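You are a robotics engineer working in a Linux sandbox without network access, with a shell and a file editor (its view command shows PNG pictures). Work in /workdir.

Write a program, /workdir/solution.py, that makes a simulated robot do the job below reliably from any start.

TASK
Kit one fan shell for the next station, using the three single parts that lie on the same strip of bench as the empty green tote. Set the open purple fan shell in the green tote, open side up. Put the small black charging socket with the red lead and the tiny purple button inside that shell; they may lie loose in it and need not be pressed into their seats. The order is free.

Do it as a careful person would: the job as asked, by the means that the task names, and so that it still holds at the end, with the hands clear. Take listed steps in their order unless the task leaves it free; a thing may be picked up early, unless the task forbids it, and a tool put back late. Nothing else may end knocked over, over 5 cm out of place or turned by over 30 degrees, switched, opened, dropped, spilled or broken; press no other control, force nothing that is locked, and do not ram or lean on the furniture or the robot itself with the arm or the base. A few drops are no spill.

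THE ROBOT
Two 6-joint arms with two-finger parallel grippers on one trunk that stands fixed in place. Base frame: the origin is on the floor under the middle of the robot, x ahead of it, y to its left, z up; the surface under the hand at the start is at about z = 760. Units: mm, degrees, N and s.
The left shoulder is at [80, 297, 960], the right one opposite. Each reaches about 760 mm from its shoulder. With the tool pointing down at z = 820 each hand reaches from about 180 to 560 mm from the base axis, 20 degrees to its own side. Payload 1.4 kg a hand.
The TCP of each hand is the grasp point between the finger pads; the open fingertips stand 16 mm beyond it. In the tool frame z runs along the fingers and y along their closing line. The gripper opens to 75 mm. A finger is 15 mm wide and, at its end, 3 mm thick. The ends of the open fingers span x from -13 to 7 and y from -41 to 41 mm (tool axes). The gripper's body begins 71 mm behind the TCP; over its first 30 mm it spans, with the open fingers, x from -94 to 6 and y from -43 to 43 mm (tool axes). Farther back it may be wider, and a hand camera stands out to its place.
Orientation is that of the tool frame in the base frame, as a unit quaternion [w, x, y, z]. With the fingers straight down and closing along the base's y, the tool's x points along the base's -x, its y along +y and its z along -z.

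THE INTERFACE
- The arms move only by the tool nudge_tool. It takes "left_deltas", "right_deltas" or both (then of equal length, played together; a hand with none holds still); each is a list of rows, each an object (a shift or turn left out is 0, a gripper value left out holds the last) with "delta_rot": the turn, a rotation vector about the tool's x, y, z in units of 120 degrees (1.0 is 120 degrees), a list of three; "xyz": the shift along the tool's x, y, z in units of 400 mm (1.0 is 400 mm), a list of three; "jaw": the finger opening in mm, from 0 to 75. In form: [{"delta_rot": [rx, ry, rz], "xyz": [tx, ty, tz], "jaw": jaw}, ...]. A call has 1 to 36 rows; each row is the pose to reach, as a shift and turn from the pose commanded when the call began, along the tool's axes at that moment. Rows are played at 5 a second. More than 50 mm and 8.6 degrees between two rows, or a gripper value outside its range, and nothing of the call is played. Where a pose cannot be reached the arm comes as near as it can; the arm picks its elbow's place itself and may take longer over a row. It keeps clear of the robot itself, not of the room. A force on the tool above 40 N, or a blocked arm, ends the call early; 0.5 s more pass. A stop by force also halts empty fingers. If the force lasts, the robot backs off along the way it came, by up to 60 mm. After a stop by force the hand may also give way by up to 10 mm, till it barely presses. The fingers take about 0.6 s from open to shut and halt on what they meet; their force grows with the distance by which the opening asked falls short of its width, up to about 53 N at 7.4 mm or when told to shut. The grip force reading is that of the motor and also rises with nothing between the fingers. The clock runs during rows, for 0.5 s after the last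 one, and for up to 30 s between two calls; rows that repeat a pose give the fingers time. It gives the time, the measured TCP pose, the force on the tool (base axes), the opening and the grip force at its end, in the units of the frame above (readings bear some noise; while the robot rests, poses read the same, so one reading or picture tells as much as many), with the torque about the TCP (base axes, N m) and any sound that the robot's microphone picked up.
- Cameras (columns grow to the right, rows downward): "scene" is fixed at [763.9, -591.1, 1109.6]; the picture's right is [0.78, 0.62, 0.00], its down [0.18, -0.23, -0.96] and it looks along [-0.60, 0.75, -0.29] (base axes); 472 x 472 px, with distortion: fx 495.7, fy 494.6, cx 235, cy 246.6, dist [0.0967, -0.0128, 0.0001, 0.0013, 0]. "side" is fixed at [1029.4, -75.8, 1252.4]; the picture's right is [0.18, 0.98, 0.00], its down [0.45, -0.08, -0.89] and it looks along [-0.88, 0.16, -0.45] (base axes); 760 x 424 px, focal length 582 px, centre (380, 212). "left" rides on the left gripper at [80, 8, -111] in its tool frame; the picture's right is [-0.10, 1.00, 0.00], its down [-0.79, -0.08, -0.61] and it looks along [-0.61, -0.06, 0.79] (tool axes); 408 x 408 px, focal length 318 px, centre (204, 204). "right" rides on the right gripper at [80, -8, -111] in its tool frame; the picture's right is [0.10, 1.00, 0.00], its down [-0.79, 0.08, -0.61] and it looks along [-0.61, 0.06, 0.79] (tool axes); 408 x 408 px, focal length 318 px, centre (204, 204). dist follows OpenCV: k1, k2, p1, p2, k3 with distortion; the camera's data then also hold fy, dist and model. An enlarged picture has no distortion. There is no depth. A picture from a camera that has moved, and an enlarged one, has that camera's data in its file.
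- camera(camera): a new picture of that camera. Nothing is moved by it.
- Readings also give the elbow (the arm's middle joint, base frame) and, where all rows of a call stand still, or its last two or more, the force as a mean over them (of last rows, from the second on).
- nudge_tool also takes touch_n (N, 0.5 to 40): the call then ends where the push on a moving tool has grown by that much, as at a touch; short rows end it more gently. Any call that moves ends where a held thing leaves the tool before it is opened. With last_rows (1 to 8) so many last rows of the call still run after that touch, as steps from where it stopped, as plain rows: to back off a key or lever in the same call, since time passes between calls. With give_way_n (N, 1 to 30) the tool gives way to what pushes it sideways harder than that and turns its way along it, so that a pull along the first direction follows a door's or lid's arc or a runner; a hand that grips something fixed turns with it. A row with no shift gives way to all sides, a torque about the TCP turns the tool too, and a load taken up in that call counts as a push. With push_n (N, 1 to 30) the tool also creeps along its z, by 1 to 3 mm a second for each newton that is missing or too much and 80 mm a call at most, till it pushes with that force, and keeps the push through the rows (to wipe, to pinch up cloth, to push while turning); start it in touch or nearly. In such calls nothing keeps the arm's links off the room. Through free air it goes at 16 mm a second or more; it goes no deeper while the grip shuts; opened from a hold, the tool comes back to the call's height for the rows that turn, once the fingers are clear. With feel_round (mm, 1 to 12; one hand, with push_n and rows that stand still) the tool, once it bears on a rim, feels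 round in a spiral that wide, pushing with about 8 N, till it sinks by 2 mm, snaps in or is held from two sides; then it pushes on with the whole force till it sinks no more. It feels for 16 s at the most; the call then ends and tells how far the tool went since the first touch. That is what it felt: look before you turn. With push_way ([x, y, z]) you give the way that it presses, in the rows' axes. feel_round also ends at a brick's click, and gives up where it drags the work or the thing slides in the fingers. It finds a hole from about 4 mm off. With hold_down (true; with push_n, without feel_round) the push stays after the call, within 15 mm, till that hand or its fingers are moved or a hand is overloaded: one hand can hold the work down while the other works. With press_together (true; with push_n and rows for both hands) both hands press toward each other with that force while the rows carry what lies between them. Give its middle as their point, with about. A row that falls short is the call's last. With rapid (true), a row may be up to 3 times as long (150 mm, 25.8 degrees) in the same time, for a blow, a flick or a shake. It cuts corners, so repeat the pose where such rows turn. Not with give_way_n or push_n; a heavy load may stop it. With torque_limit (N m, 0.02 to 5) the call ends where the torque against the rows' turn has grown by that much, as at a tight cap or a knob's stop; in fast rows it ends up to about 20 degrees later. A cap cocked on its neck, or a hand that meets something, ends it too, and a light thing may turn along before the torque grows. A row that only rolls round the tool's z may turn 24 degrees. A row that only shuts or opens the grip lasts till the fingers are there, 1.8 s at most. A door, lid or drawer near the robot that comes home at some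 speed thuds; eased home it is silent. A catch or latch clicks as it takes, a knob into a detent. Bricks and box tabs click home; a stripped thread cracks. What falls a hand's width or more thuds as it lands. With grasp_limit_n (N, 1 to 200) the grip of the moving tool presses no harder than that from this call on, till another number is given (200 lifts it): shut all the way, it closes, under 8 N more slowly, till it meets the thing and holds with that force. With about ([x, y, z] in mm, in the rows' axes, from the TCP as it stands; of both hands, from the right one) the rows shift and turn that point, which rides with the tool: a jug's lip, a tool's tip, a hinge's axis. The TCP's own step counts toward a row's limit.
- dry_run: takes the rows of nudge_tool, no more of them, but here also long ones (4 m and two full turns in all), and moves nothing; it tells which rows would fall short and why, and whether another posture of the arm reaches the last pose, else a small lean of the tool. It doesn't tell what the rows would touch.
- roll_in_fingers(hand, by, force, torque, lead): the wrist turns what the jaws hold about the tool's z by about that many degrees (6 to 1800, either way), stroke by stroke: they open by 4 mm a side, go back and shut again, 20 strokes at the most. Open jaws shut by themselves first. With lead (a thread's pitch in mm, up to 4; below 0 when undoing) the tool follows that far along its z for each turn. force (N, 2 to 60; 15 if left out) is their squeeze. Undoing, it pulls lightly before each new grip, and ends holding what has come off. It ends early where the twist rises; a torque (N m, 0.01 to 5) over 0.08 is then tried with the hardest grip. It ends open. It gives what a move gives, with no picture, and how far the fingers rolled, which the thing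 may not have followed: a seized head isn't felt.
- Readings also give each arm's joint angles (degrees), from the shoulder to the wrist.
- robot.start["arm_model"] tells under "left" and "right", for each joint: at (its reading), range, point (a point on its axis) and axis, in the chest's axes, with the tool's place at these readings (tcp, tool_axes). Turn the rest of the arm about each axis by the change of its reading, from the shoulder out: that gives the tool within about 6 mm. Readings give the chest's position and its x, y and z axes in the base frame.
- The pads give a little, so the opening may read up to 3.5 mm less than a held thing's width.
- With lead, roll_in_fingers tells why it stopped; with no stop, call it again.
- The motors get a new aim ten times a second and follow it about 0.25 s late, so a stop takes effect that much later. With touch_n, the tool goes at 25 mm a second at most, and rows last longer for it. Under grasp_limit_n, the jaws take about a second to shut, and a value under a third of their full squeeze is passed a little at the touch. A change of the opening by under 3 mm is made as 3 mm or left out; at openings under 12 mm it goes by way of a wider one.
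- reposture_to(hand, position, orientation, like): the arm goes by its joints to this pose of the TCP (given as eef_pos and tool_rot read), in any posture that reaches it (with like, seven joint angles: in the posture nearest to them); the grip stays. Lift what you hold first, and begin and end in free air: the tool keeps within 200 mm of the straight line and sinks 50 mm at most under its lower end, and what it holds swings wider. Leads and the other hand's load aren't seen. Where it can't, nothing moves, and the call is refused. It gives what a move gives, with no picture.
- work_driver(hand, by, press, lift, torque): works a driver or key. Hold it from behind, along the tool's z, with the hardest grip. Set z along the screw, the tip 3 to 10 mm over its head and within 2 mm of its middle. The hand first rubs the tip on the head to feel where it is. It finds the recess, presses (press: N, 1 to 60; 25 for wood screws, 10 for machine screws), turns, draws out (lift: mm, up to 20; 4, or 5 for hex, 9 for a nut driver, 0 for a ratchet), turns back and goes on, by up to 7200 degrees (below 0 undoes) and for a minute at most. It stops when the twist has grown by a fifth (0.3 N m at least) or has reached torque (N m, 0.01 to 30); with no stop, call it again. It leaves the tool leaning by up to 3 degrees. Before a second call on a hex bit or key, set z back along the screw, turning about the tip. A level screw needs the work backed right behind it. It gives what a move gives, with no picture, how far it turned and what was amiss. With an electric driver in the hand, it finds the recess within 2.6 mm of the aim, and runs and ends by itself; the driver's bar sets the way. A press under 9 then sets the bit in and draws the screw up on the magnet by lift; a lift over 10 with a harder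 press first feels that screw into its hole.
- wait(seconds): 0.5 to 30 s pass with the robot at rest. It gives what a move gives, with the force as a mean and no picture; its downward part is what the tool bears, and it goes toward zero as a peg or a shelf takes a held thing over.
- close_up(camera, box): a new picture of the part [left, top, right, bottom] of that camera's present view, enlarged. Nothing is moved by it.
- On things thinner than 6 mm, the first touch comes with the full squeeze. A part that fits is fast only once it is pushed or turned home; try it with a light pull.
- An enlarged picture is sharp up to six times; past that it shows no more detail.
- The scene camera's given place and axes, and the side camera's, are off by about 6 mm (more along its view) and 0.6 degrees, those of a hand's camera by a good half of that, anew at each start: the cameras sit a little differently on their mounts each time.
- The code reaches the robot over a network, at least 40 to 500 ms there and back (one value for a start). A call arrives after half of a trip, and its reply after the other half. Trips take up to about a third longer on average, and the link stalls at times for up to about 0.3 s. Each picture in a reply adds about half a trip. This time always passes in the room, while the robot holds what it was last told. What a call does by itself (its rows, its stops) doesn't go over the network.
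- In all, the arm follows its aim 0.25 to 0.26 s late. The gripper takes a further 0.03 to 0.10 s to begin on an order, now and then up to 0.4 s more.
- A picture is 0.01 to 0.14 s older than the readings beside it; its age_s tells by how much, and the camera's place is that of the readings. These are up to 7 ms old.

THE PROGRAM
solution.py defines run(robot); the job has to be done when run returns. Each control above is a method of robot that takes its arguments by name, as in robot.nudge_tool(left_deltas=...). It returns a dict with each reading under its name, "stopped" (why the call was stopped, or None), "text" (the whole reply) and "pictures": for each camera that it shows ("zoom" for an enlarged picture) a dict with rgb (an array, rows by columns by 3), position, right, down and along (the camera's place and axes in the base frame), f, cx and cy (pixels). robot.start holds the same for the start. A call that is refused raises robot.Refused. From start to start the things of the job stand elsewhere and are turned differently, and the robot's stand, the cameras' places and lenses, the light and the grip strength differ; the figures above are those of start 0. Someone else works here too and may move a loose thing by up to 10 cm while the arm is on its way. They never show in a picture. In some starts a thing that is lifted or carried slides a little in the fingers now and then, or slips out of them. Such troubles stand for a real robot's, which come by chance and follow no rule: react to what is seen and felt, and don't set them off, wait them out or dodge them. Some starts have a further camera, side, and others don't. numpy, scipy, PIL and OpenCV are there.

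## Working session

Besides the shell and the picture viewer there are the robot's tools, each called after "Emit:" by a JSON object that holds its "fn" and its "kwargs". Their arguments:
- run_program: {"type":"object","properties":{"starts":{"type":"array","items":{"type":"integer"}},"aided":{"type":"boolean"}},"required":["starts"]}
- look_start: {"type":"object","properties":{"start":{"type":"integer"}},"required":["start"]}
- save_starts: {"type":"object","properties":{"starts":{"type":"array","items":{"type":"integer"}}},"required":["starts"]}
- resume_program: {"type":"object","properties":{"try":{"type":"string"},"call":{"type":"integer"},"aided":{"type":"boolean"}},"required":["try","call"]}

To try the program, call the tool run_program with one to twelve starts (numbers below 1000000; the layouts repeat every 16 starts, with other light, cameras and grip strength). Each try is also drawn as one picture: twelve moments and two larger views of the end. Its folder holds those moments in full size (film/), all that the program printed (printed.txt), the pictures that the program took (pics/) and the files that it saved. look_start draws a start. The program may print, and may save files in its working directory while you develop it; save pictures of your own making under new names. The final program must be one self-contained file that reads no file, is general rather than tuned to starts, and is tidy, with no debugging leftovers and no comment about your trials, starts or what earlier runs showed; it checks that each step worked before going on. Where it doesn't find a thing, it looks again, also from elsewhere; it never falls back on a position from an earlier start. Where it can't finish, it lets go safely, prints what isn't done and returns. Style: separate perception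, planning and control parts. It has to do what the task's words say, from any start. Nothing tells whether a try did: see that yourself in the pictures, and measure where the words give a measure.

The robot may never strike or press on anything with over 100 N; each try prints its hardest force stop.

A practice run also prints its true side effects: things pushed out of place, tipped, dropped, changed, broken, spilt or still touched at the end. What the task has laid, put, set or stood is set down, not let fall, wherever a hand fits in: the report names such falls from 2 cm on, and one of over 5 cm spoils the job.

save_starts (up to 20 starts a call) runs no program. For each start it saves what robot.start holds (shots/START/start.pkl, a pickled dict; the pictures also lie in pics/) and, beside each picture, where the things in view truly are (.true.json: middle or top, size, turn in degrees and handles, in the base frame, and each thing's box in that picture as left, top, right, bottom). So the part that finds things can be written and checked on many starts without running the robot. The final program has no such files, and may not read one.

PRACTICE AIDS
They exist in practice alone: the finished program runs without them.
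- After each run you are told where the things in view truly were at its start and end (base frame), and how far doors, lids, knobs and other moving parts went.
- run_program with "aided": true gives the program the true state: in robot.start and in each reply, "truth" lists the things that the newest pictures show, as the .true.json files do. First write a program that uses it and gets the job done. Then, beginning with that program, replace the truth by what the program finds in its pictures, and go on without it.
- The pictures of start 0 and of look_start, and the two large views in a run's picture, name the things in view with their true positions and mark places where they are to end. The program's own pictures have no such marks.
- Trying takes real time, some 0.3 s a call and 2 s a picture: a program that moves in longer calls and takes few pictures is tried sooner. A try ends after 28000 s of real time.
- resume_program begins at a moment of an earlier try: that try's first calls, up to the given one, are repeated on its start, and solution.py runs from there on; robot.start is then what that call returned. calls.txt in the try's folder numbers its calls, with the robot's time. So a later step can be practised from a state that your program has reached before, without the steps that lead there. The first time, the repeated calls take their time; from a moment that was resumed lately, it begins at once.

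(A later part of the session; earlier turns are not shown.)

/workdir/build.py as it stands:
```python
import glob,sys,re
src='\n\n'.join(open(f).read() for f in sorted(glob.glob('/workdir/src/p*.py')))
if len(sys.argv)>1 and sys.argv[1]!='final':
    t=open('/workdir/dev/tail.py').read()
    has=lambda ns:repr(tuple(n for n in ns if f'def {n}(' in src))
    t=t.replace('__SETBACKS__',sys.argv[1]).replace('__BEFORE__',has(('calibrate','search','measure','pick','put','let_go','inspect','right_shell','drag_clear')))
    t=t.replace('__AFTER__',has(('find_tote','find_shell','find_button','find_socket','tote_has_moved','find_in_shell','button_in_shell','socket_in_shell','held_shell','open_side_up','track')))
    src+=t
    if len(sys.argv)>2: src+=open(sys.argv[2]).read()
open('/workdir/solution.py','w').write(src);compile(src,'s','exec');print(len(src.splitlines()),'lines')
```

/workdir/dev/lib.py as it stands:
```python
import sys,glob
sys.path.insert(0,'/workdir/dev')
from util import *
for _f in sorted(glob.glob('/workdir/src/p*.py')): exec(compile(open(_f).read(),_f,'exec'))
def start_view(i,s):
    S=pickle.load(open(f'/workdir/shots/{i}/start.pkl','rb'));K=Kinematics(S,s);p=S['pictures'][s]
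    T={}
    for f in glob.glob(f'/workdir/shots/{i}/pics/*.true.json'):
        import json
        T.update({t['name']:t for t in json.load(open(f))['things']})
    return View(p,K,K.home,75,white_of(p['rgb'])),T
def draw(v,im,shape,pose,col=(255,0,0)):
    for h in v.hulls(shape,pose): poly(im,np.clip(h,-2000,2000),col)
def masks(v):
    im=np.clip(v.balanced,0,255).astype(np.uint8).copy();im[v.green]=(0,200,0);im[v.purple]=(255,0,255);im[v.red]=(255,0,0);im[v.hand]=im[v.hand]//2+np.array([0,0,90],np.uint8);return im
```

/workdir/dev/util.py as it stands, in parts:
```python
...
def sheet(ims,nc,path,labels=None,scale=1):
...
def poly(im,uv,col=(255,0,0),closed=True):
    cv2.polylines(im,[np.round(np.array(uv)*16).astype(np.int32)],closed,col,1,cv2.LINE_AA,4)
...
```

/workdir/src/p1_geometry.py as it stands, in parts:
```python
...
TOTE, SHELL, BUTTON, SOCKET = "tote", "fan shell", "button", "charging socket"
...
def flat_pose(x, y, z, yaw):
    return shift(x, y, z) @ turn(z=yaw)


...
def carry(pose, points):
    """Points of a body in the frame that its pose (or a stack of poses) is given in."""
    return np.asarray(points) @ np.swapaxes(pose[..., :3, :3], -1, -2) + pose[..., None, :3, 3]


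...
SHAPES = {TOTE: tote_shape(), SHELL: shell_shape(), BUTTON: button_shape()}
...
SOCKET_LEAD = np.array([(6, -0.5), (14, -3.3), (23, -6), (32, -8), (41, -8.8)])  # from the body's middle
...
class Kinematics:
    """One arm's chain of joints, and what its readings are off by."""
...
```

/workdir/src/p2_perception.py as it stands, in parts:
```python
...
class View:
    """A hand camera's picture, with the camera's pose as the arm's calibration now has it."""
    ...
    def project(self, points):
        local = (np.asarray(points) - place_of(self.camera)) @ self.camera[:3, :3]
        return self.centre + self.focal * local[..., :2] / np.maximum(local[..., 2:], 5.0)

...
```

View /workdir/runs/007_start1/film.png

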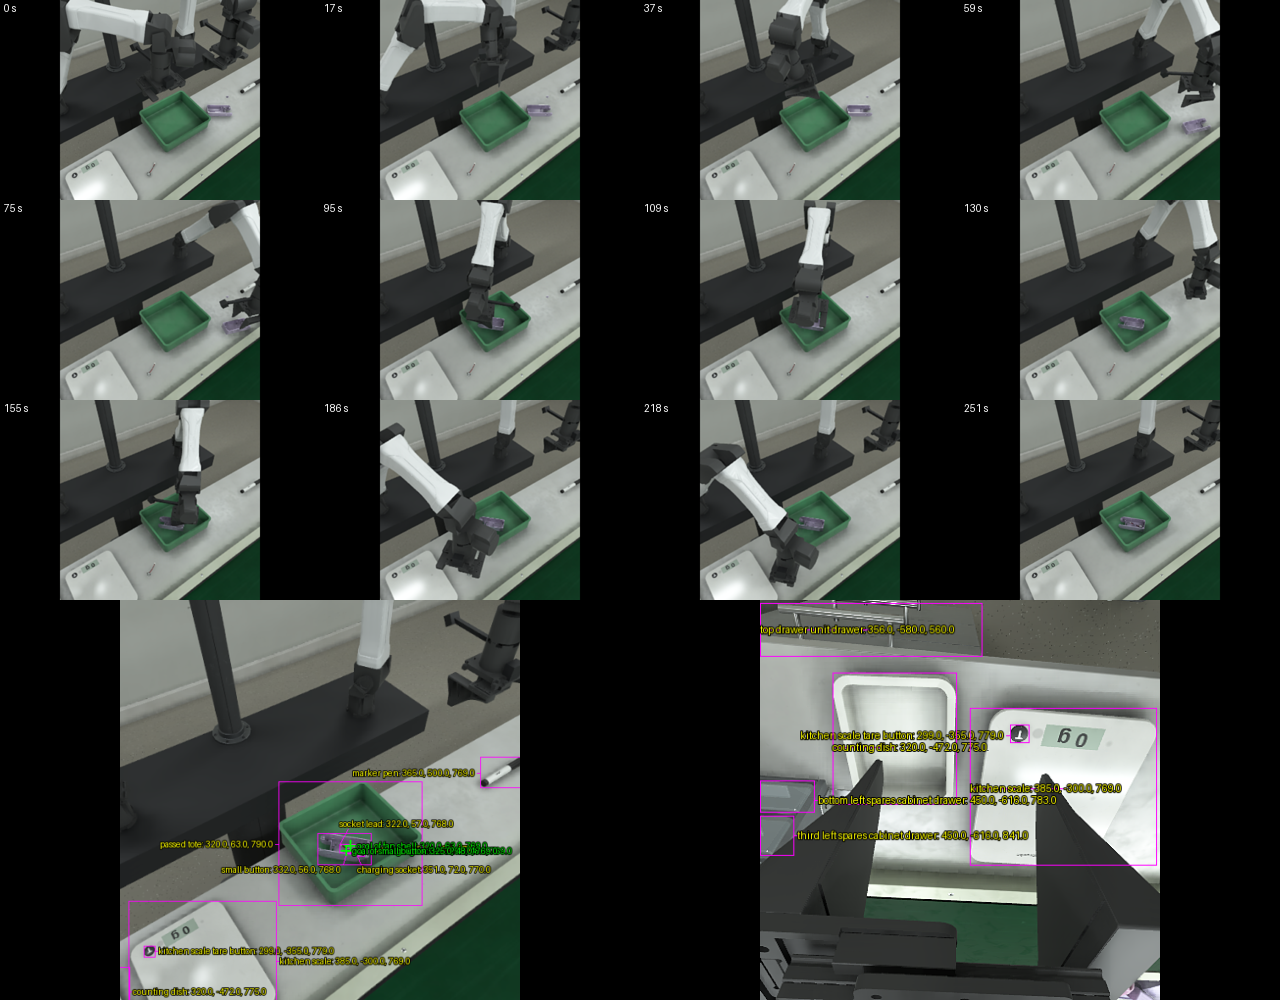

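```bash
cd /workdir && grep -v "TRUE\|has_moved" runs/007_start1/out.txt | sed 's/  */ /g; s/ F \[.*, \(.*\)\] w.*/ F\1/' | cut -c1-110 | sed -n '38,400p'; wc -l src/*
```

```text
 52.6 find_shell v28 <[316.5, 62.2, 760.0] y90 t0> -> Fit(<[382.7, 259.6, 760.0] y55 t0> m0.83 o0.93 s0.94)
 52.6 find_shell v29 <[316.5, 62.2, 760.0] y90 t0> -> Fit(<[383.5, 259.7, 760.0] y54 t0> m0.86 o0.96 s0.93)
 52.6 choose_grip -> [-5.0, 12.0, 0.0, 0.0, 0.0]
 52.6 >> pick fan shell [-5.0, 12.0, 0.0, 0.0, 0.0]
 58.5 g 30 l [379.7 254.4 842. ] miss [2. 0.3 0.1] F-0.4
 58.5 find_shell v32 <[316.5, 62.2, 760.0] y90 t0> -> Fit(<[484.5, 258.2, 760.0] y71 t0> m0.94 o0.85 s0.27)
 58.5 !! SETBACK 32 the fan shell isn't where it was
 58.5 >> let_go 
 60.0 jaw 33 75.0 -> 75.1 0.3
 60.0 >> measure fan shell
 63.1 g 34 l [472. 259.4 862.9] miss [-0.1 -3. -0.9] F0.8
 63.1 find_shell v35 <[316.5, 62.2, 760.0] y90 t0> -> Fit(<[482.1, 256.0, 760.0] y71 t0> m0.46 o0.81 s0.97)
 63.1 find_shell v36 <[316.5, 62.2, 760.0] y90 t0> -> Fit(<[482.3, 255.6, 760.0] y71 t0> m0.63 o0.88 s0.96)
 63.1 choose_grip -> [-5.0, 12.0, 0.0, 0.0, 0.0]
 63.1 >> pick fan shell [-5.0, 12.0, 0.0, 0.0, 0.0]
 69.5 g 37 l [480.1 249.5 842. ] miss [-0.6 1.3 -0.6] F0.2
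 69.5 find_shell v39 <[316.5, 62.2, 760.0] y90 t0> -> Fit(<[486.2, 262.7, 760.0] y71 t0> m0.74 o0.88 s0.96)
 71.4 g 40 l [484. 256.6 807. ] miss [-1.1 -0.2 -1. ] F0.8
 71.4 find_shell v41 <[316.5, 62.2, 760.0] y90 t0> -> Fit(<[486.1, 262.4, 760.0] y71 t0> m0.72 o0.87 s0.97)
 73.4 jaw 42 57 -> 57.1 0.1
 74.5 g 43 l [483.9 256.3 796. ] miss [-2.2 1.1 -2.9] F0.5
 75.6 g 44 l [483.9 256.3 796. ] miss [-0.8 -1. -0.3] F0.8
 76.7 g 45 l [483.9 256.3 772. ] miss [ 0.2 -0.1 0.4] F2.3
 79.3 jaw 46 0 -> 43.4 16.2
 79.3 >> put fan shell [-5.0, 12.0, 0.0, 0.0, 0.0]
 81.0 g 47 l [481.1 256.6 803.9] miss [4.2 1.4 3.2] F-2.1
 82.3 g 48 l [485.3 258. 854. ] miss [1.9 0.3 3.8] F-2.1
 89.6 g 49 l [321. 46.7 854. ] miss [-0.8 -1.4 2.5] F-0.4
 91.2 g 51 l [321. 46.7 810. ] miss [-0.3 1.1 1.2] F1.0
 92.3 g 52 l [321. 46.7 785. ] miss [-2.9 1.7 -3.6] F1.7
 93.4 g 53 l [321. 46.7 785. ] miss [ 0.1 2.2 -1.4] F0.3
 94.6 g 54 l [321. 46.7 780.6] miss [ 2. -2.3 -0.3] F1.4
 95.7 g 55 l [321. 46.7 777.3] miss [-0.1 -0.2 -1.4] F2.5
 96.8 g 56 l [321. 46.7 772.9] miss [-0.3 0.4 1.5] F3.1
 98.0 g 57 l [321. 46.7 771.4] miss [ 0.6 -0.5 3.1] F3.7
 99.1 g 58 l [321.6 46.2 771.5] miss [0. 0. 2.] F5.2
 99.1 touch_down left <[321.0, 46.7, 790.0] y45 t0> -> -1.56
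 101.2 jaw 59 55.4 -> 55.4 0.0
 102.5 g 60 l [321.4 46.5 808.9] miss [ 2.6 -1.4 -4.2] F-1.5
 103.9 g 61 l [324. 45.1 842. ] miss [-0.1 0.8 0.2] F-1.9
 105.2 jaw 62 75.0 -> 75.1 0.1
 105.2 >> inspect 
 105.2 >> measure fan shell
 109.1 g 63 l [315.3 43.3 866.8] miss [ 0.8 1. -1.3] F0.1
 109.1 find_shell v64 <[316.5, 62.2, 760.0] y90 t0> -> Fit(<[320.6, 45.7, 763.0] y-136 t0> m0.48 o0.83 s0.95)
 109.1 find_shell v65 <[316.5, 62.2, 760.0] y90 t0> -> Fit(<[321.6, 44.4, 763.0] y-136 t0> m0.41 o0.86 s0.94)
 109.1 >> measure button
 109.1 >> search button
 113.2 g 66 l [386. 405.7 938. ] miss [-0.4 1.7 0.3] F-2.1
 113.2 find_shell v67 <[316.5, 62.2, 760.0] y90 t0> -> None
 113.2 find_button v67 <[316.5, 62.2, 760.0] y90 t0> None -> Fit(<[344.3, 359.8, 760.0] y10 t0> m0.88 o0.67 s1
 115.5 g 68 l [353.5 361.7 852.3] miss [-1.8 -1.7 -0.5] F0.7
 115.5 find_shell v69 <[316.5, 62.2, 760.0] y90 t0> -> None
 115.5 find_button v69 <[316.5, 62.2, 760.0] y90 t0> None -> Fit(<[343.2, 359.8, 760.0] y5 t0> m0.85 o0.72 s1.
 115.5 find_shell v70 <[316.5, 62.2, 760.0] y90 t0> -> None
 115.5 find_button v70 <[316.5, 62.2, 760.0] y90 t0> None -> Fit(<[343.3, 359.0, 760.0] y-128 t0> m0.78 o0.87 
 115.5 choose_grip -> [0.0, 0.0, 90.0, 0.0, 0.0]
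 115.5 >> pick button [0.0, 0.0, 90.0, 0.0, 0.0]
 123.0 g 71 l [342.1 360. 842. ] miss [-0. 0.8 1.6] F-0.5
 123.0 find_shell v73 <[316.5, 62.2, 760.0] y90 t0> -> None
 123.0 find_button v73 <[316.5, 62.2, 760.0] y90 t0> None -> Fit(<[344.3, 360.7, 760.0] y-120 t0> m0.77 o0.84 
 124.9 g 74 l [343.1 361.6 795. ] miss [-2.1 0.1 -1.9] F1.7
 124.9 find_shell v75 <[316.5, 62.2, 760.0] y90 t0> -> None
 124.9 find_button v75 <[316.5, 62.2, 760.0] y90 t0> None -> Fit(<[343.0, 362.5, 760.0] y-131 t0> m0.64 o0.83 
 129.2 jaw 76 26 -> 25.9 0.1
 130.3 g 77 l [341.8 363.5 773. ] miss [0.4 1.9 0.8] F1.4
 131.4 g 78 l [341.8 363.5 770.8] miss [-0.7 0.3 -0.5] F0.8
 132.6 g 79 l [341.8 363.5 767.3] miss [-1. -0.9 -2. ] F-0.1
 133.7 g 80 l [341.8 363.5 762.3] miss [0.2 0.1 0.1] F1.4
 134.8 g 81 l [341.8 363.5 759.5] miss [0.3 0. 0.2] F0.4
 135.9 g 82 l [341.8 363.5 756.7] miss [0.3 0.1 1.2] F2.9
 137.0 g 83 l [341.8 363.5 754.9] miss [0.2 0.4 2.9] F5.6
 138.1 g 84 l [342. 363.9 754.8] miss [ 0.1 -0.3 2.8] F8.2
 138.1 touch_down left <[341.8, 363.5, 775.0] y142 t0> -> -2.41
 138.1 find_shell v85 <[316.5, 62.2, 760.0] y90 t0> -> None
 138.1 find_button v85 <[316.5, 62.2, 760.0] y90 t0> None -> Fit(<[343.9, 361.8, 760.0] y-129 t0> m0.52 o0.83 
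 140.8 jaw 86 0 -> 9.7 20.6
 140.8 >> put button [0.0, 0.0, 90.0, 0.0, 0.0]
 142.3 g 87 l [341.1 362.8 794.8] miss [ 2.6 0.3 -4.7] F-2.2
 143.7 g 88 l [343.7 363.2 842. ] miss [ 1.2 -0.5 0.4] F-1.3
 147.2 g 89 l [324.8 47.5 842. ] miss [-1.6 0.6 -4. ] F-1.1
 147.2 find_shell v91 <[316.5, 62.2, 760.0] y90 t0> -> Fit(<[322.3, 45.6, 763.0] y-136 t0> m0.39 o0.82 s0.80)
 149.1 g 92 l [325.5 48.7 800. ] miss [-2.5 1.3 -3.8] F2.7
 149.1 find_shell v93 <[316.5, 62.2, 760.0] y90 t0> -> Fit(<[323.1, 46.0, 763.0] y-135 t0> m0.28 o0.77 s0.68)
 150.5 g 94 l [326.3 49.2 796. ] miss [-0.6 1.7 -1.3] F0.5
 151.7 g 95 l [326.3 49.2 796. ] miss [-0.7 -0.8 -0.8] F-1.7
 152.8 g 96 l [326.3 49.2 775. ] miss [-2.5 2. -3.3] F2.3
 153.9 g 97 l [326.3 49.2 775. ] miss [ 1. -0. -1.2] F-2.5
 155.0 g 98 l [326.3 49.2 770.8] miss [-0.4 0.4 -0.9] F1.4
 156.2 g 99 l [326.3 49.2 766.9] miss [-1.6 -0. 1.1] F4.0
 157.3 g 100 l [326.3 49.2 765. ] miss [-1. 1.2 2.8] F5.4
 158.4 g 101 l [325.3 50.4 764.7] miss [-0.2 -0.2 2.9] F7.3
 158.4 touch_down left <[326.3, 49.2, 780.0] y-135 t0> -> 2.64
 160.1 jaw 102 15.7 -> 15.7 0.1
 161.5 g 103 l [324.6 49.9 803.3] miss [ 3.8 -0.8 -6.1] F-2.0
 162.8 g 104 l [328.3 49.1 842. ] miss [-1.1 0.9 -0.8] F-1.7
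 164.3 jaw 105 75.0 -> 75.1 0.1
 164.3 >> inspect 
 164.3 >> measure fan shell
 168.2 g 106 l [321.9 47.1 866.8] miss [-0.6 -0.8 -0.9] F-0.6
 168.2 find_shell v107 <[316.5, 62.2, 760.0] y90 t0> -> Fit(<[321.1, 42.9, 763.0] y-136 t0> m0.49 o0.82 s0.96)
 168.2 find_shell v108 <[316.5, 62.2, 760.0] y90 t0> -> Fit(<[321.0, 42.7, 763.0] y-135 t0> m0.25 o0.86 s0.95)
 168.2 >> measure charging socket
 168.2 >> search charging socket
 172.5 g 109 l [250. 420. 945.] miss [-0.7 2.8 -2.1] F-2.5
 174.7 g 110 r [ 386. -405.7 938. ] miss [-0.2 1.5 -0.7] F0.5
 174.7 find_socket v111 <[316.5, 62.2, 760.0] y90 t0> -> None
 178.5 g 112 r [377.5 -42.6 931. ] miss [ 2.7 0.9 -0. ] F-1.2
 178.5 find_socket v113 <[316.5, 62.2, 760.0] y90 t0> -> Fit(<[435.6, -144.5, 760.0] y131 t0> m0.84 o0.45 s1.0
 181.1 g 114 r [ 421.1 -130.1 852.8] miss [ 1.5 -2.5 -4.2] F-0.7
 181.1 find_socket v115 <[316.5, 62.2, 760.0] y90 t0> -> Fit(<[434.2, -146.9, 760.0] y131 t0> m0.85 o0.41 s1.0
 181.1 find_socket v116 <[316.5, 62.2, 760.0] y90 t0> -> Fit(<[434.1, -146.6, 760.0] y131 t0> m0.82 o0.49 s1.0
 181.1 choose_grip -> [0.0, 0.0, 180.0, 15.0, 0.0]
 181.1 >> pick charging socket [0.0, 0.0, 180.0, 15.0, 0.0]
 186.4 g 117 r [ 433.6 -146.1 842. ] miss [ 0.9 -1.7 -2.2] F0.3
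 186.4 find_socket v119 <[316.5, 62.2, 760.0] y90 t0> -> Fit(<[436.8, -142.9, 760.0] y131 t0> m0.83 o0.61 s1.0
 188.6 g 120 r [ 436.4 -142.3 796.6] miss [ 0.6 -3. -2. ] F1.4
 188.6 find_socket v121 <[316.5, 62.2, 760.0] y90 t0> -> Fit(<[435.1, -140.1, 760.0] y132 t0> m0.81 o0.65 s1.0
 193.3 jaw 122 27 -> 27.0 0.0
 194.4 g 123 r [ 434.6 -139.6 774.6] miss [1. 0.6 1.6] F1.7
 195.5 g 124 r [ 434.6 -139.6 773.2] miss [-1.4 -1.7 -2.5] F1.2
 196.6 g 125 r [ 434.6 -139.6 767.6] miss [-1.2 0.3 -2. ] F1.4
 197.7 g 126 r [ 434.6 -139.6 762.7] miss [ 1.6 -0.2 -0.1] F1.2
 198.8 g 127 r [ 434.6 -139.6 759.6] miss [-2.2 -0.3 -3. ] F1.5
 199.9 g 128 r [ 434.6 -139.6 753.6] miss [-1.8 -1.1 2.8] F4.6
 201.0 g 129 r [ 432.9 -140.8 753.4] miss [-0.4 0.7 3. ] F6.2
 201.0 touch_down right <[432.0, -136.8, 776.0] y132 t15> -> -5.18
 201.0 find_socket v130 <[316.5, 62.2, 760.0] y90 t0> -> Fit(<[437.1, -142.4, 760.0] y131 t0> m0.75 o0.66 s0.9
 202.9 g 131 r [ 436.7 -141.9 769.6] miss [ 2.4 0.8 -3.9] F-0.2
 204.0 g 132 r [ 436.7 -141.9 769.6] miss [ 2.6 0.5 -1.5] F-2.1
 205.1 g 133 r [ 436.7 -141.9 769.6] miss [0.3 0.2 0.2] F-1.9
 206.2 g 134 r [ 436.7 -141.9 766.8] miss [-1.7 -0.1 -0.5] F1.6
 207.3 g 135 r [ 436.7 -141.9 763.3] miss [-2.7 -2. -1.3] F1.9
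 208.4 g 136 r [ 436.7 -141.9 758.9] miss [-3.2 -1.4 2.5] F5.6
 209.6 g 137 r [ 433.4 -143.3 758.5] miss [-0. 0.1 2.8] F6.5
 209.6 touch_down right <[434.1, -139.0, 776.0] y131 t15> -> -0.30
 209.6 find_socket v138 <[316.5, 62.2, 760.0] y90 t0> -> Fit(<[438.1, -144.1, 760.0] y131 t0> m0.75 o0.68 s0.9
 211.4 g 139 r [ 437.7 -143.6 769.6] miss [-0.4 0.4 -6.7] F-1.1
 212.5 g 140 r [ 437.7 -143.6 769.6] miss [3.8 0.2 0.8] F-2.4
 213.7 g 141 r [ 437.7 -143.6 769.6] miss [0.5 0.9 0.7] F-1.9
 214.8 g 142 r [ 437.7 -143.6 767.3] miss [-0.1 -1.5 -1. ] F1.1
 215.9 g 143 r [ 437.7 -143.6 763.2] miss [-0.5 0.9 -1.1] F1.4
 217.0 g 144 r [ 437.7 -143.6 759.2] miss [-0.5 1.1 2.7] F3.8
 218.2 g 145 r [ 437.2 -142.5 758.9] miss [ 0. -0.2 2.9] F5.5
 218.2 touch_down right <[435.2, -140.7, 776.0] y131 t15> -> 0.21
 218.2 find_socket v146 <[316.5, 62.2, 760.0] y90 t0> -> Fit(<[438.8, -144.7, 760.0] y132 t0> m0.74 o0.67 s0.9
 221.2 jaw 147 0 -> 11.0 19.9
 221.2 >> put charging socket [0.0, 0.0, 180.0, 15.0, 0.0]
 222.5 g 148 r [ 435.4 -144.4 796.6] miss [ 3.3 0.7 -4.5] F-2.6
 223.8 g 149 r [ 438.7 -143.7 842. ] miss [ 0.4 -0.6 0.2] F-1.3
 227.7 g 150 r [340.3 62.1 842. ] miss [-0.3 1.5 2. ] F0.9
 227.7 find_shell v152 <[316.5, 62.2, 760.0] y90 t0> -> Fit(<[320.3, 50.6, 763.0] y-137 t0> m0.35 o0.91 s0.67)
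 229.7 g 153 r [340.4 69.1 801.6] miss [ 1.5 -1.2 1. ] F1.5
 229.7 find_shell v154 <[316.5, 62.2, 760.0] y90 t0> -> Fit(<[323.7, 54.4, 763.0] y-137 t0> m0.31 o0.84 s0.76)
 231.2 g 155 r [343.9 72.9 797.6] miss [-1.2 -0.1 -2.7] F1.0
 232.3 g 156 r [343.9 72.9 797.6] miss [-0.2 -1.7 -2.3] F-0.7
 233.4 g 157 r [343.9 72.9 797.6] miss [-0.7 0.8 -0.8] F-0.8
 234.5 g 158 r [343.9 72.9 776.6] miss [1.2 1. 3.4] F1.4
 235.6 g 159 r [343.9 72.9 777. ] miss [-1.6 -0.1 -2.6] F2.5
 236.7 g 160 r [343.9 72.9 771.3] miss [ 0.2 -0.3 0.2] F2.8
 237.8 g 161 r [343.9 72.9 768.6] miss [ 1.1 -0.2 2.6] F3.2
 238.9 g 162 r [345. 72.6 768.1] miss [-0.1 0.2 2.7] F5.5
 238.9 touch_down right <[341.0, 70.2, 781.0] y-137 t15> -> 4.29
 240.7 jaw 163 17.0 -> 16.9 0.1
 242.0 g 164 r [344.3 72.5 806.6] miss [ 1.8 -1.5 -8.4] F-1.3
 243.4 g 165 r [346.1 71. 842. ] miss [-0.2 -0.5 1.3] F-1.2
 244.7 jaw 166 75.0 -> 74.5 0.0
 244.7 >> inspect 
 244.7 >> measure fan shell
 246.6 g 167 r [316.3 44.3 865.9] miss [-1.7 -1.8 -1.2] F-0.4
 246.6 find_shell v168 <[316.5, 62.2, 760.0] y90 t0> -> Fit(<[320.1, 49.7, 763.0] y-137 t0> m0.62 o0.85 s0.92)
 246.6 find_shell v169 <[316.5, 62.2, 760.0] y90 t0> -> Fit(<[320.4, 50.1, 763.0] y-137 t0> m0.45 o0.89 s0.91)
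 251.2 g 170 r [ 250. -420. 945.] miss [-1.1 -0.8 -3. ] F-0.7
 251.2 calib left [ 0. -0.3 -0.1 -1.1 -0.7 0.4] [-5.5 2.5 -1. ] [ 2.5 2.2 -0.8]
 251.2 calib right [ 0. 0.2 0.1 -0.1 -2.2 -0. ] [ 0.1 -6.5 1.2] [ 2.4 -0.8 1.6]
 251.2 END calls 170 real 408 cpu 23
  242 src/p1_geometry.py
  441 src/p2_perception.py
  202 src/p3_planning.py
  116 src/p4_control.py
  251 src/p5_job.py
 1252 total
```

```bash
cd /workdir && python build.py 5
```

```text
1345 lines
```

Emit:
{"fn": "run_program", "kwargs": {"starts": [2,3,4,5,6,7,8,9], "aided": true}}

```text
start 2: the program ran to its end; ended at 235 s after 172 calls; force stops 0; side effects: none; picture: runs/008_start2/film.png
truly, at the start (base frame, mm): fan shell middle [510.0, 308.0, 774.0], turned -161.0 degrees; passed tote middle [397.0, 14.0, 790.0], turned -66.0 degrees; charging socket middle [491.0, -196.0, 764.0], turned 130.0 degrees; small button middle [349.0, 266.0, 762.0], turned 113.0 degrees; marker pen middle [415.0, 450.0, 769.0], turned 90.0 degrees; socket lead middle [476.0, -167.0, 763.0], turned to -0.0 degrees (shut 0.0, open 105.0); kitchen scale middle [435.0, -350.0, 769.0], turned -90.0 degrees; kitchen scale tare button middle [349.0, -405.0, 779.0], slid to -0.0 (shut 0.0, open 2.0)
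truly, at the end (base frame, mm): fan shell middle [418.0, -14.0, 777.0], turned -156.0 degrees; passed tote middle [397.0, 14.0, 790.0], turned -66.0 degrees; charging socket middle [449.0, 0.0, 770.0], turned -155.0 degrees; small button middle [427.0, -11.0, 768.0], turned -156.0 degrees; kitchen scale tare button middle [349.0, -405.0, 779.0], slid to -0.0 (shut 0.0, open 2.0); counting dish middle [370.0, -522.0, 775.0], turned 93.0 degrees; marker pen middle [415.0, 450.0, 769.0], turned 90.0 degrees; kitchen scale middle [435.0, -350.0, 769.0], turned -90.0 degrees; bottom left spares cabinet drawer middle [500.0, -666.0, 783.0], slid to 0.0 (shut 0.0, open 109.0)
truly, parts that move: socket lead turns from 0 (shut) to 105 (open) degrees: -0 at the start, -0.1 to 0.1 on the way, 0.1 at the end; kitchen scale tare button slides from 0 (shut) to 2 (open) mm: -0 at the start, -0 to -0 on the way, -0 at the end; bottom left spares cabinet drawer slides from 0 (shut) to 109 (open) mm: 0 at the start, 0 to 0 on the way, 0 at the end
Not done: []

start 3: the program ran to its end; ended at 497 s after 350 calls; force stops 0; side effects: none; picture: runs/008_start3/film.png
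truly, at the start (base frame, mm): fan shell middle [465.0, 173.0, 774.0], turned -162.0 degrees; passed tote middle [387.0, 14.0, 790.0], turned 180.0 degrees; charging socket middle [491.0, -195.0, 764.0], turned 130.0 degrees; small button middle [342.0, 159.0, 762.0], turned 84.0 degrees; marker pen middle [415.0, 450.0, 769.0], turned 90.0 degrees; socket lead middle [476.0, -167.0, 763.0], turned to -0.0 degrees (shut 0.0, open 105.0); kitchen scale middle [435.0, -350.0, 769.0], turned -90.0 degrees; kitchen scale tare button middle [349.0, -405.0, 779.0], slid to -0.0 (shut 0.0, open 2.0)
truly, at the end (base frame, mm): fan shell middle [405.0, 26.0, 777.0], turned 180.0 degrees; passed tote middle [387.0, 14.0, 790.0], turned 180.0 degrees; charging socket middle [474.0, -206.0, 764.0], turned 134.0 degrees; small button middle [414.0, 30.0, 768.0], turned 0.0 degrees; kitchen scale tare button middle [349.0, -405.0, 779.0], slid to -0.0 (shut 0.0, open 2.0); marker pen middle [415.0, 450.0, 769.0], turned 90.0 degrees; counting dish middle [370.0, -522.0, 775.0], turned 93.0 degrees; kitchen scale middle [435.0, -350.0, 769.0], turned -90.0 degrees; top left spares cabinet drawer middle [500.0, -665.0, 957.0], slid to 0.0 (shut 0.0, open 109.0); second left spares cabinet drawer middle [500.0, -665.0, 899.0], slid to 0.0 (shut 0.0, open 109.0); third left spares cabinet drawer middle [500.0, -665.0, 841.0], slid to 0.0 (shut 0.0, open 109.0); socket lead middle [457.0, -178.0, 763.0], turned to 1.7 degrees (shut 0.0, open 105.0); bottom left spares cabinet drawer middle [500.0, -665.0, 783.0], slid to 0.0 (shut 0.0, open 109.0); second middle spares cabinet drawer middle [500.0, -755.0, 899.0], slid to 0.0 (shut 0.0, open 109.0)
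truly, parts that move: socket lead turns from 0 (shut) to 105 (open) degrees: -0 at the start, -0.6 to 2.3 on the way, 1.7 at the end; kitchen scale tare button slides from 0 (shut) to 2 (open) mm: -0 at the start, -0 to -0 on the way, -0 at the end; bottom left spares cabinet drawer slides from 0 (shut) to 109 (open) mm: 0 at the start, 0 to 0 on the way, 0 at the end; top left spares cabinet drawer slides from 0 (shut) to 109 (open) mm: 0 at the start, 0 to 0 on the way, 0 at the end; second left spares cabinet drawer slides from 0 (shut) to 109 (open) mm: 0 at the start, 0 to 0 on the way, 0 at the end; second middle spares cabinet drawer slides from 0 (shut) to 109 (open) mm: 0 at the start, 0 to 0 on the way, 0 at the end; third left spares cabinet drawer slides from 0 (shut) to 109 (open) mm: 0 at the start, 0 to 0 on the way, 0 at the end
Setback: the charging socket isn't where it was
Setback: the fan shell wasn't found under the hand
Setback: the fan shell wasn't found under the hand
Setback: the fan shell wasn't found under the hand
Setback: the fan shell wasn't found under the hand
Not done: ['charging socket']

start 4: the program ran to its end; ended at 330 s after 249 calls; force stops 0; side effects: none; picture: runs/008_start4/film.png
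truly, at the start (base frame, mm): fan shell middle [557.0, 216.0, 774.0], turned 134.0 degrees; passed tote middle [449.0, 25.0, 790.0], turned 13.0 degrees; charging socket middle [541.0, -196.0, 764.0], turned 130.0 degrees; small button middle [423.0, 324.0, 762.0], turned -12.0 degrees; marker pen middle [465.0, 450.0, 769.0], turned 90.0 degrees; socket lead middle [526.0, -167.0, 763.0], turned to -0.0 degrees (shut 0.0, open 105.0); kitchen scale middle [485.0, -350.0, 769.0], turned -90.0 degrees; kitchen scale tare button middle [399.0, -405.0, 779.0], slid to -0.0 (shut 0.0, open 2.0)
truly, at the end (base frame, mm): fan shell middle [404.0, 16.0, 777.0], turned 103.0 degrees; passed tote middle [449.0, 25.0, 790.0], turned 13.0 degrees; charging socket middle [535.0, -193.0, 764.0], turned 117.0 degrees; small button middle [409.0, 8.0, 768.0], turned -76.0 degrees; kitchen scale tare button middle [399.0, -405.0, 779.0], slid to -0.0 (shut 0.0, open 2.0); counting dish middle [420.0, -522.0, 775.0], turned 93.0 degrees; marker pen middle [465.0, 450.0, 769.0], turned 90.0 degrees; kitchen scale middle [485.0, -350.0, 769.0], turned -90.0 degrees; socket lead middle [527.0, -162.0, 763.0], turned to 2.9 degrees (shut 0.0, open 105.0)
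truly, parts that move: socket lead turns from 0 (shut) to 105 (open) degrees: -0 at the start, -0.1 to 3 on the way, 2.9 at the end; kitchen scale tare button slides from 0 (shut) to 2 (open) mm: -0 at the start, -0 to -0 on the way, -0 at the end; bottom left spares cabinet drawer slides from 0 (shut) to 109 (open) mm: 0 at the start, 0 to 0 on the way, 0 at the end
Setback: the fan shell isn't where it was
Setback: the fan shell isn't where it was
Setback: the fan shell isn't where it was
Setback: the charging socket isn't where it was
Setback: the charging socket isn't where it was
Not done: ['charging socket']

start 5: the program ran to its end; ended at 252 s after 185 calls; force stops 0; side effects: none; picture: runs/008_start5/film.png
truly, at the start (base frame, mm): fan shell middle [418.0, 177.0, 774.0], turned -30.0 degrees; passed tote middle [472.0, -83.0, 790.0], turned -117.0 degrees; charging socket middle [541.0, -246.0, 764.0], turned 130.0 degrees; small button middle [503.0, 205.0, 762.0], turned -151.0 degrees; socket lead middle [526.0, -217.0, 763.0], turned to -0.0 degrees (shut 0.0, open 105.0); kitchen scale middle [485.0, -400.0, 769.0], turned -90.0 degrees; marker pen middle [465.0, 400.0, 769.0], turned 90.0 degrees; kitchen scale tare button middle [399.0, -455.0, 779.0], slid to -0.0 (shut 0.0, open 2.0)
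truly, at the end (base frame, mm): fan shell middle [454.0, -49.0, 777.0], turned 63.0 degrees; passed tote middle [472.0, -83.0, 790.0], turned -118.0 degrees; charging socket middle [541.0, -246.0, 764.0], turned 130.0 degrees; small button middle [450.0, -57.0, 768.0], turned 158.0 degrees; kitchen scale tare button middle [399.0, -455.0, 779.0], slid to -0.0 (shut 0.0, open 2.0); marker pen middle [465.0, 400.0, 769.0], turned 90.0 degrees; counting dish middle [420.0, -572.0, 775.0], turned 93.0 degrees; kitchen scale middle [485.0, -400.0, 769.0], turned -90.0 degrees; socket lead middle [526.0, -217.0, 763.0], turned to -0.0 degrees (shut 0.0, open 105.0)
truly, parts that move: socket lead turns from 0 (shut) to 105 (open) degrees: -0 at the start, -0 to -0 on the way, -0 at the end; kitchen scale tare button slides from 0 (shut) to 2 (open) mm: -0 at the start, -0 to -0 on the way, -0 at the end
Setback: the button isn't where it was
Setback: the left arm can't reach [457. -77. 802.]
Setback: the charging socket isn't where it was
Setback: the charging socket isn't where it was
Setback: the charging socket isn't where it was
Not done: ['charging socket']

start 6: the program ran to its end; ended at 404 s after 309 calls; force stops 0; side effects: none; picture: runs/008_start6/film.png
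truly, at the start (base frame, mm): fan shell middle [426.0, 270.0, 774.0], turned -15.0 degrees; passed tote middle [381.0, 31.0, 790.0], turned 12.0 degrees; charging socket middle [491.0, -196.0, 764.0], turned 130.0 degrees; small button middle [351.0, 197.0, 762.0], turned 119.0 degrees; marker pen middle [415.0, 450.0, 769.0], turned 90.0 degrees; socket lead middle [476.0, -167.0, 763.0], turned to -0.0 degrees (shut 0.0, open 105.0); kitchen scale middle [435.0, -350.0, 769.0], turned -90.0 degrees
truly, at the end (base frame, mm): fan shell middle [365.0, -4.0, 777.0], turned 13.0 degrees; passed tote middle [381.0, 31.0, 790.0], turned 12.0 degrees; charging socket middle [494.0, -191.0, 764.0], turned 124.0 degrees; small button middle [368.0, -2.0, 768.0], turned 104.0 degrees; kitchen scale tare button middle [349.0, -405.0, 779.0], slid to -0.0 (shut 0.0, open 2.0); counting dish middle [370.0, -522.0, 775.0], turned 93.0 degrees; marker pen middle [415.0, 450.0, 769.0], turned 90.0 degrees; kitchen scale middle [435.0, -350.0, 769.0], turned -90.0 degrees; top left spares cabinet drawer middle [500.0, -666.0, 957.0], slid to 0.0 (shut 0.0, open 109.0); second left spares cabinet drawer middle [500.0, -666.0, 899.0], slid to 0.0 (shut 0.0, open 109.0); third left spares cabinet drawer middle [500.0, -666.0, 841.0], slid to 0.0 (shut 0.0, open 109.0); bottom left spares cabinet drawer middle [500.0, -666.0, 783.0], slid to 0.0 (shut 0.0, open 109.0); socket lead middle [483.0, -161.0, 763.0], turned to 1.5 degrees (shut 0.0, open 105.0)
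truly, parts that move: socket lead turns from 0 (shut) to 105 (open) degrees: -0 at the start, -0 to 1.7 on the way, 1.5 at the end; kitchen scale tare button slides from 0 (shut) to 2 (open) mm: -0 at the start, -0 to -0 on the way, -0 at the end; top left spares cabinet drawer slides from 0 (shut) to 109 (open) mm: 0 at the start, 0 to 0 on the way, 0 at the end; second left spares cabinet drawer slides from 0 (shut) to 109 (open) mm: 0 at the start, 0 to 0 on the way, 0 at the end; third left spares cabinet drawer slides from 0 (shut) to 109 (open) mm: 0 at the start, 0 to 0 on the way, 0 at the end; bottom left spares cabinet drawer slides from 0 (shut) to 109 (open) mm: 0 at the start, 0 to 0 on the way, 0 at the end
Setback: the fan shell isn't where it was
Setback: the fan shell isn't where it was
Setback: the fan shell isn't where it was
Setback: the fan shell isn't where it was
Setback: the fan shell isn't where it was
Not done: ['charging socket']

start 7: the program ran to its end; ended at 307 s after 221 calls; force stops 1, the hardest at 40 N; side effects: none; picture: runs/008_start7/film.png
truly, at the start (base frame, mm): fan shell middle [413.0, 342.0, 774.0], turned -94.0 degrees; passed tote middle [354.0, 41.0, 790.0], turned -145.0 degrees; charging socket middle [441.0, -146.0, 764.0], turned 130.0 degrees; small button middle [316.0, 230.0, 762.0], turned 67.0 degrees; socket lead middle [426.0, -117.0, 763.0], turned to -0.0 degrees (shut 0.0, open 105.0); marker pen middle [365.0, 500.0, 769.0], turned 90.0 degrees; kitchen scale middle [385.0, -300.0, 769.0], turned -90.0 degrees; kitchen scale tare button middle [299.0, -355.0, 779.0], slid to -0.0 (shut 0.0, open 2.0)
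truly, at the end (base frame, mm): fan shell middle [356.0, 3.0, 777.0], turned 34.0 degrees; passed tote middle [354.0, 41.0, 790.0], turned -145.0 degrees; charging socket middle [368.0, 8.0, 770.0], turned -146.0 degrees; small button middle [347.0, -6.0, 768.0], turned -56.0 degrees; kitchen scale tare button middle [299.0, -355.0, 779.0], slid to -0.0 (shut 0.0, open 2.0); counting dish middle [320.0, -472.0, 775.0], turned 93.0 degrees; marker pen middle [365.0, 500.0, 769.0], turned 90.0 degrees; kitchen scale middle [385.0, -300.0, 769.0], turned -90.0 degrees; third left spares cabinet drawer middle [450.0, -616.0, 841.0], slid to 0.0 (shut 0.0, open 109.0); bottom left spares cabinet drawer middle [450.0, -616.0, 783.0], slid to 0.0 (shut 0.0, open 109.0); top drawer unit drawer middle [356.0, -580.0, 560.0], slid to 0.0 (shut 0.0, open 165.0)
truly, parts that move: socket lead turns from 0 (shut) to 105 (open) degrees: -0 at the start, -0.1 to 4.1 on the way, 4.1 at the end; kitchen scale tare button slides from 0 (shut) to 2 (open) mm: -0 at the start, -0 to -0 on the way, -0 at the end; bottom left spares cabinet drawer slides from 0 (shut) to 109 (open) mm: 0 at the start, 0 to 0 on the way, 0 at the end; third left spares cabinet drawer slides from 0 (shut) to 109 (open) mm: 0 at the start, 0 to 0 on the way, 0 at the end; top drawer unit drawer slides from 0 (shut) to 165 (open) mm: 0 at the start, 0 to 0 on the way, 0 at the end
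Setback: stopped in row 2 (left hand): the force on the tool passed its limit at 40 N (the readings are from after the stop); the commanded pose is now the measured one
Setback: the fingers missed the button
Not done: []

start 8: the program ran to its end; ended at 285 s after 213 calls; force stops 0; side effects: shell is still touched; picture: runs/008_start8/film.png
truly, at the start (base frame, mm): fan shell middle [491.0, 268.0, 774.0], turned 118.0 degrees; passed tote middle [425.0, -5.0, 790.0], turned 10.0 degrees; charging socket middle [491.0, -145.0, 764.0], turned 130.0 degrees; small button middle [374.0, 285.0, 762.0], turned -128.0 degrees; marker pen middle [415.0, 500.0, 769.0], turned 90.0 degrees; socket lead middle [476.0, -117.0, 763.0], turned to -0.0 degrees (shut 0.0, open 105.0); kitchen scale middle [435.0, -300.0, 769.0], turned -90.0 degrees; kitchen scale tare button middle [349.0, -355.0, 779.0], slid to -0.0 (shut 0.0, open 2.0)
truly, at the end (base frame, mm): fan shell middle [225.0, -422.0, 953.0], turned 1.0 degrees; passed tote middle [425.0, -5.0, 790.0], turned 10.0 degrees; charging socket middle [249.0, -422.0, 944.0], turned -172.0 degrees; small button middle [215.0, -425.0, 946.0], turned 93.0 degrees; socket lead middle [217.0, -415.0, 945.0], turned to -1.0 degrees (shut 0.0, open 105.0); kitchen scale tare button middle [349.0, -355.0, 779.0], slid to -0.0 (shut 0.0, open 2.0); counting dish middle [370.0, -472.0, 775.0], turned 93.0 degrees; marker pen middle [415.0, 500.0, 769.0], turned 90.0 degrees; kitchen scale middle [435.0, -300.0, 769.0], turned -90.0 degrees; second left spares cabinet drawer middle [500.0, -615.0, 899.0], slid to 0.0 (shut 0.0, open 109.0); third left spares cabinet drawer middle [500.0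, -615.0, 841.0], slid to 0.0 (shut 0.0, open 109.0); bottom left spares cabinet drawer middle [500.0, -615.0, 783.0], slid to 0.0 (shut 0.0, open 109.0)
truly, parts that move: socket lead turns from 0 (shut) to 105 (open) degrees: -0 at the start, -1 to -0 on the way, -1 at the end; kitchen scale tare button slides from 0 (shut) to 2 (open) mm: -0 at the start, -0 to -0 on the way, -0 at the end; bottom left spares cabinet drawer slides from 0 (shut) to 109 (open) mm: 0 at the start, 0 to 0 on the way, 0 at the end; second left spares cabinet drawer slides from 0 (shut) to 109 (open) mm: 0 at the start, 0 to 0 on the way, 0 at the end; third left spares cabinet drawer slides from 0 (shut) to 109 (open) mm: 0 at the start, 0 to 0 on the way, 0 at the end
Setback: the fan shell isn't where it was
Not done: []

start 9: the program ran to its end; ended at 252 s after 158 calls; force stops 0; side effects: none; picture: runs/008_start9/film.png
truly, at the start (base frame, mm): fan shell middle [553.0, 334.0, 774.0], turned -82.0 degrees; passed tote middle [430.0, -34.0, 790.0], turned -146.0 degrees; charging socket middle [491.0, -195.0, 764.0], turned 130.0 degrees; small button middle [346.0, 315.0, 762.0], turned 53.0 degrees; marker pen middle [415.0, 450.0, 769.0], turned 90.0 degrees; socket lead middle [476.0, -167.0, 763.0], turned to -0.0 degrees (shut 0.0, open 105.0); kitchen scale middle [435.0, -350.0, 769.0], turned -90.0 degrees; kitchen scale tare button middle [349.0, -405.0, 779.0], slid to -0.0 (shut 0.0, open 2.0)
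truly, at the end (base frame, mm): fan shell middle [430.0, -31.0, 777.0], turned 49.0 degrees; passed tote middle [430.0, -34.0, 790.0], turned -146.0 degrees; charging socket middle [491.0, -195.0, 764.0], turned 130.0 degrees; small button middle [428.0, -38.0, 768.0], turned -131.0 degrees; kitchen scale tare button middle [349.0, -405.0, 779.0], slid to -0.0 (shut 0.0, open 2.0); counting dish middle [370.0, -522.0, 775.0], turned 93.0 degrees; marker pen middle [415.0, 450.0, 769.0], turned 90.0 degrees; kitchen scale middle [435.0, -350.0, 769.0], turned -90.0 degrees; third left spares cabinet drawer middle [500.0, -665.0, 841.0], slid to 0.0 (shut 0.0, open 109.0); bottom left spares cabinet drawer middle [500.0, -665.0, 783.0], slid to 0.0 (shut 0.0, open 109.0); socket lead middle [476.0, -167.0, 763.0], turned to -0.0 degrees (shut 0.0, open 105.0)
truly, parts that move: socket lead turns from 0 (shut) to 105 (open) degrees: -0 at the start, -0 to -0 on the way, -0 at the end; kitchen scale tare button slides from 0 (shut) to 2 (open) mm: -0 at the start, -0 to -0 on the way, -0 at the end; bottom left spares cabinet drawer slides from 0 (shut) to 109 (open) mm: 0 at the start, 0 to 0 on the way, 0 at the end; third left spares cabinet drawer slides from 0 (shut) to 109 (open) mm: 0 at the start, 0 to 0 on the way, 0 at the end
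Setback: the fan shell isn't where it was
Setback: the charging socket isn't where it was
Setback: the charging socket isn't where it was
Setback: the charging socket isn't where it was
Setback: the charging socket isn't where it was
Not done: ['charging socket']
```

```bash
cd /workdir; df -h . | tail -1
```

```text
/dev/vda        252G  1.8G   80G   3% /
```

```bash
cd /workdir && ls runs/008_start3/pics | head -12; cat >> dev/lib.py <<'E'

import functools,os,time
@functools.lru_cache(200)
def runlog(r):
    d=glob.glob(f'/workdir/runs/{int(r.split("_")[0]):03d}_start{r.split("_")[1]}')[0]
    return (d,)+pickle.load(open(d+'/log.pkl','rb'))
def entries(r): return [e for e in runlog(r)[2] if e['kind']=='view' and e['n']>0]
def mkview(r,e):
    if isinstance(e,int): e=[x for x in entries(r) if x['n']==e][0]
    d,st,_=runlog(r);K=Kinematics(st,e['side']);K.joint_error,K.base_error,K.camera_error=e['err']
    f=glob.glob(f"{d}/pics/{e['n']:03d}_*.png")[0]
    v=View(dict(e['pic'],rgb=cv2.imread(f)[:,:,::-1].copy()),K,e['joints'],e['jaw'],e['white']);v.e=e;v.zoom='zoom' in f;v.tag=f"{r}:{e['n']}";return v
def V(tag): r,n=tag.split(':');return mkview(r,int(n))
def allruns(*ns): return [f"{n}_{d.split('start')[-1]}" for n in ns for d in sorted(glob.glob(f'/workdir/runs/{int(n):03d}_start*')) if os.path.exists(d+'/log.pkl')]
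TN={TOTE:'passed tote',SHELL:SHELL,BUTTON:'small button',SOCKET:SOCKET}
def true_pose(e,name):
    t=e['truth'].get(TN[name])
    return None if t is None or t[1] is None else flat_pose(*t[0][:2],t[0][2]-{TOTE:30,SHELL:14,BUTTON:2.5,SOCKET:4}[name],t[1])
def drawthing(v,im,name,pose,col):
    if name==SOCKET:
        poly(im,v.project(carry(pose,[(6,6,4),(6,-6,4),(-6,-6,4),(-6,6,4)])),col);poly(im,v.project(carry(pose,np.c_[SOCKET_LEAD,[3*np.sign(pose[2,2])]*5])),col,False)
    else: draw(v,im,SHAPES[name],pose,col)
E
cat > dev/show.py <<'E'
from lib import *
ims=[];lab=[];mode=sys.argv[1]
for tag in sys.argv[2:]:
    v=V(tag);im=v.rgb.copy()
    if 'p' in mode:
        for n,p in v.e['poses'].items(): drawthing(v,im,n,p,(255,255,0))
    ims.append(im);lab.append(tag)
    if 'm' in mode: ims.append(masks(v));lab.append('')
nc=4 if len(ims)<=12 else 6
sheet(ims,nc,'view/a.png',lab,1 if len(ims)<=4 else .85 if nc==4 else .6)
E
cat > dev/o.sh <<'E'
# usage: o.sh RUN_START from to
f=$(printf "/workdir/runs/%03d_start%s/out.txt" ${1%_*} ${1#*_})
awk -v a=$2 -v b=$3 '$1>=a && $1<=b' $f | sed 's/  */ /g; s/ F \[.*, \(.*\)\] w/ F\1 w/; s/\(v[0-9]*\) <.*> -> /\1 -> /; s/\(v[0-9]*\) <.* None -> /\1 -> /' | cut -c1-130
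E
grep -H "SETBACK" runs/008*/out.txt | sed 's/runs.008_start//; s/.out.txt//; s/!! SETBACK//' | cut -c1-80; grep -c "has_moved.*True" runs/008*/out.txt
```

```text
000_left.json
000_left.png
000_right.json
000_right.png
000_scene.json
000_scene.png
000_side.json
000_side.png
003_right.json
003_right.png
006_right.json
006_right.png
3: 169.7  111 the charging socket isn't where it was
3: 235.1  160 the fan shell wasn't found under the hand
3: 315.2  219 the fan shell wasn't found under the hand
3: 395.6  278 the fan shell wasn't found under the hand
3: 476.9  338 the fan shell wasn't found under the hand
4: 191.3  146 the fan shell isn't where it was
4: 240.2  185 the fan shell isn't where it was
4: 287.0  222 the fan shell isn't where it was
4: 312.2  240 the charging socket isn't where it was
4: 323.7  247 the charging socket isn't where it was
5:  99.6  64 the button isn't where it was
5: 129.5  89 the left arm can't reach [457. -77. 802.]
5: 224.2  163 the charging socket isn't where it was
5: 240.2  176 the charging socket isn't where it was
5: 247.8  183 the charging socket isn't where it was
6: 183.3  143 the fan shell isn't where it was
6: 231.6  180 the fan shell isn't where it was
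6: 282.3  218 the fan shell isn't where it was
6: 332.3  257 the fan shell isn't where it was
6: 382.7  296 the fan shell isn't where it was
7: 132.8  82 stopped in row 2 (left hand): the force on the tool passed its limi
7: 181.1  121 the fingers missed the button
8: 210.2  161 the fan shell isn't where it was
9:  57.8  32 the fan shell isn't where it was
9: 203.4  131 the charging socket isn't where it was
9: 215.6  138 the charging socket isn't where it was
9: 230.2  147 the charging socket isn't where it was
9: 244.8  156 the charging socket isn't where it was
runs/008_start2/out.txt:0
runs/008_start3/out.txt:16
runs/008_start4/out.txt:0
runs/008_start5/out.txt:0
runs/008_start6/out.txt:0
runs/008_start7/out.txt:0
runs/008_start8/out.txt:0
runs/008_start9/out.txt:0
```

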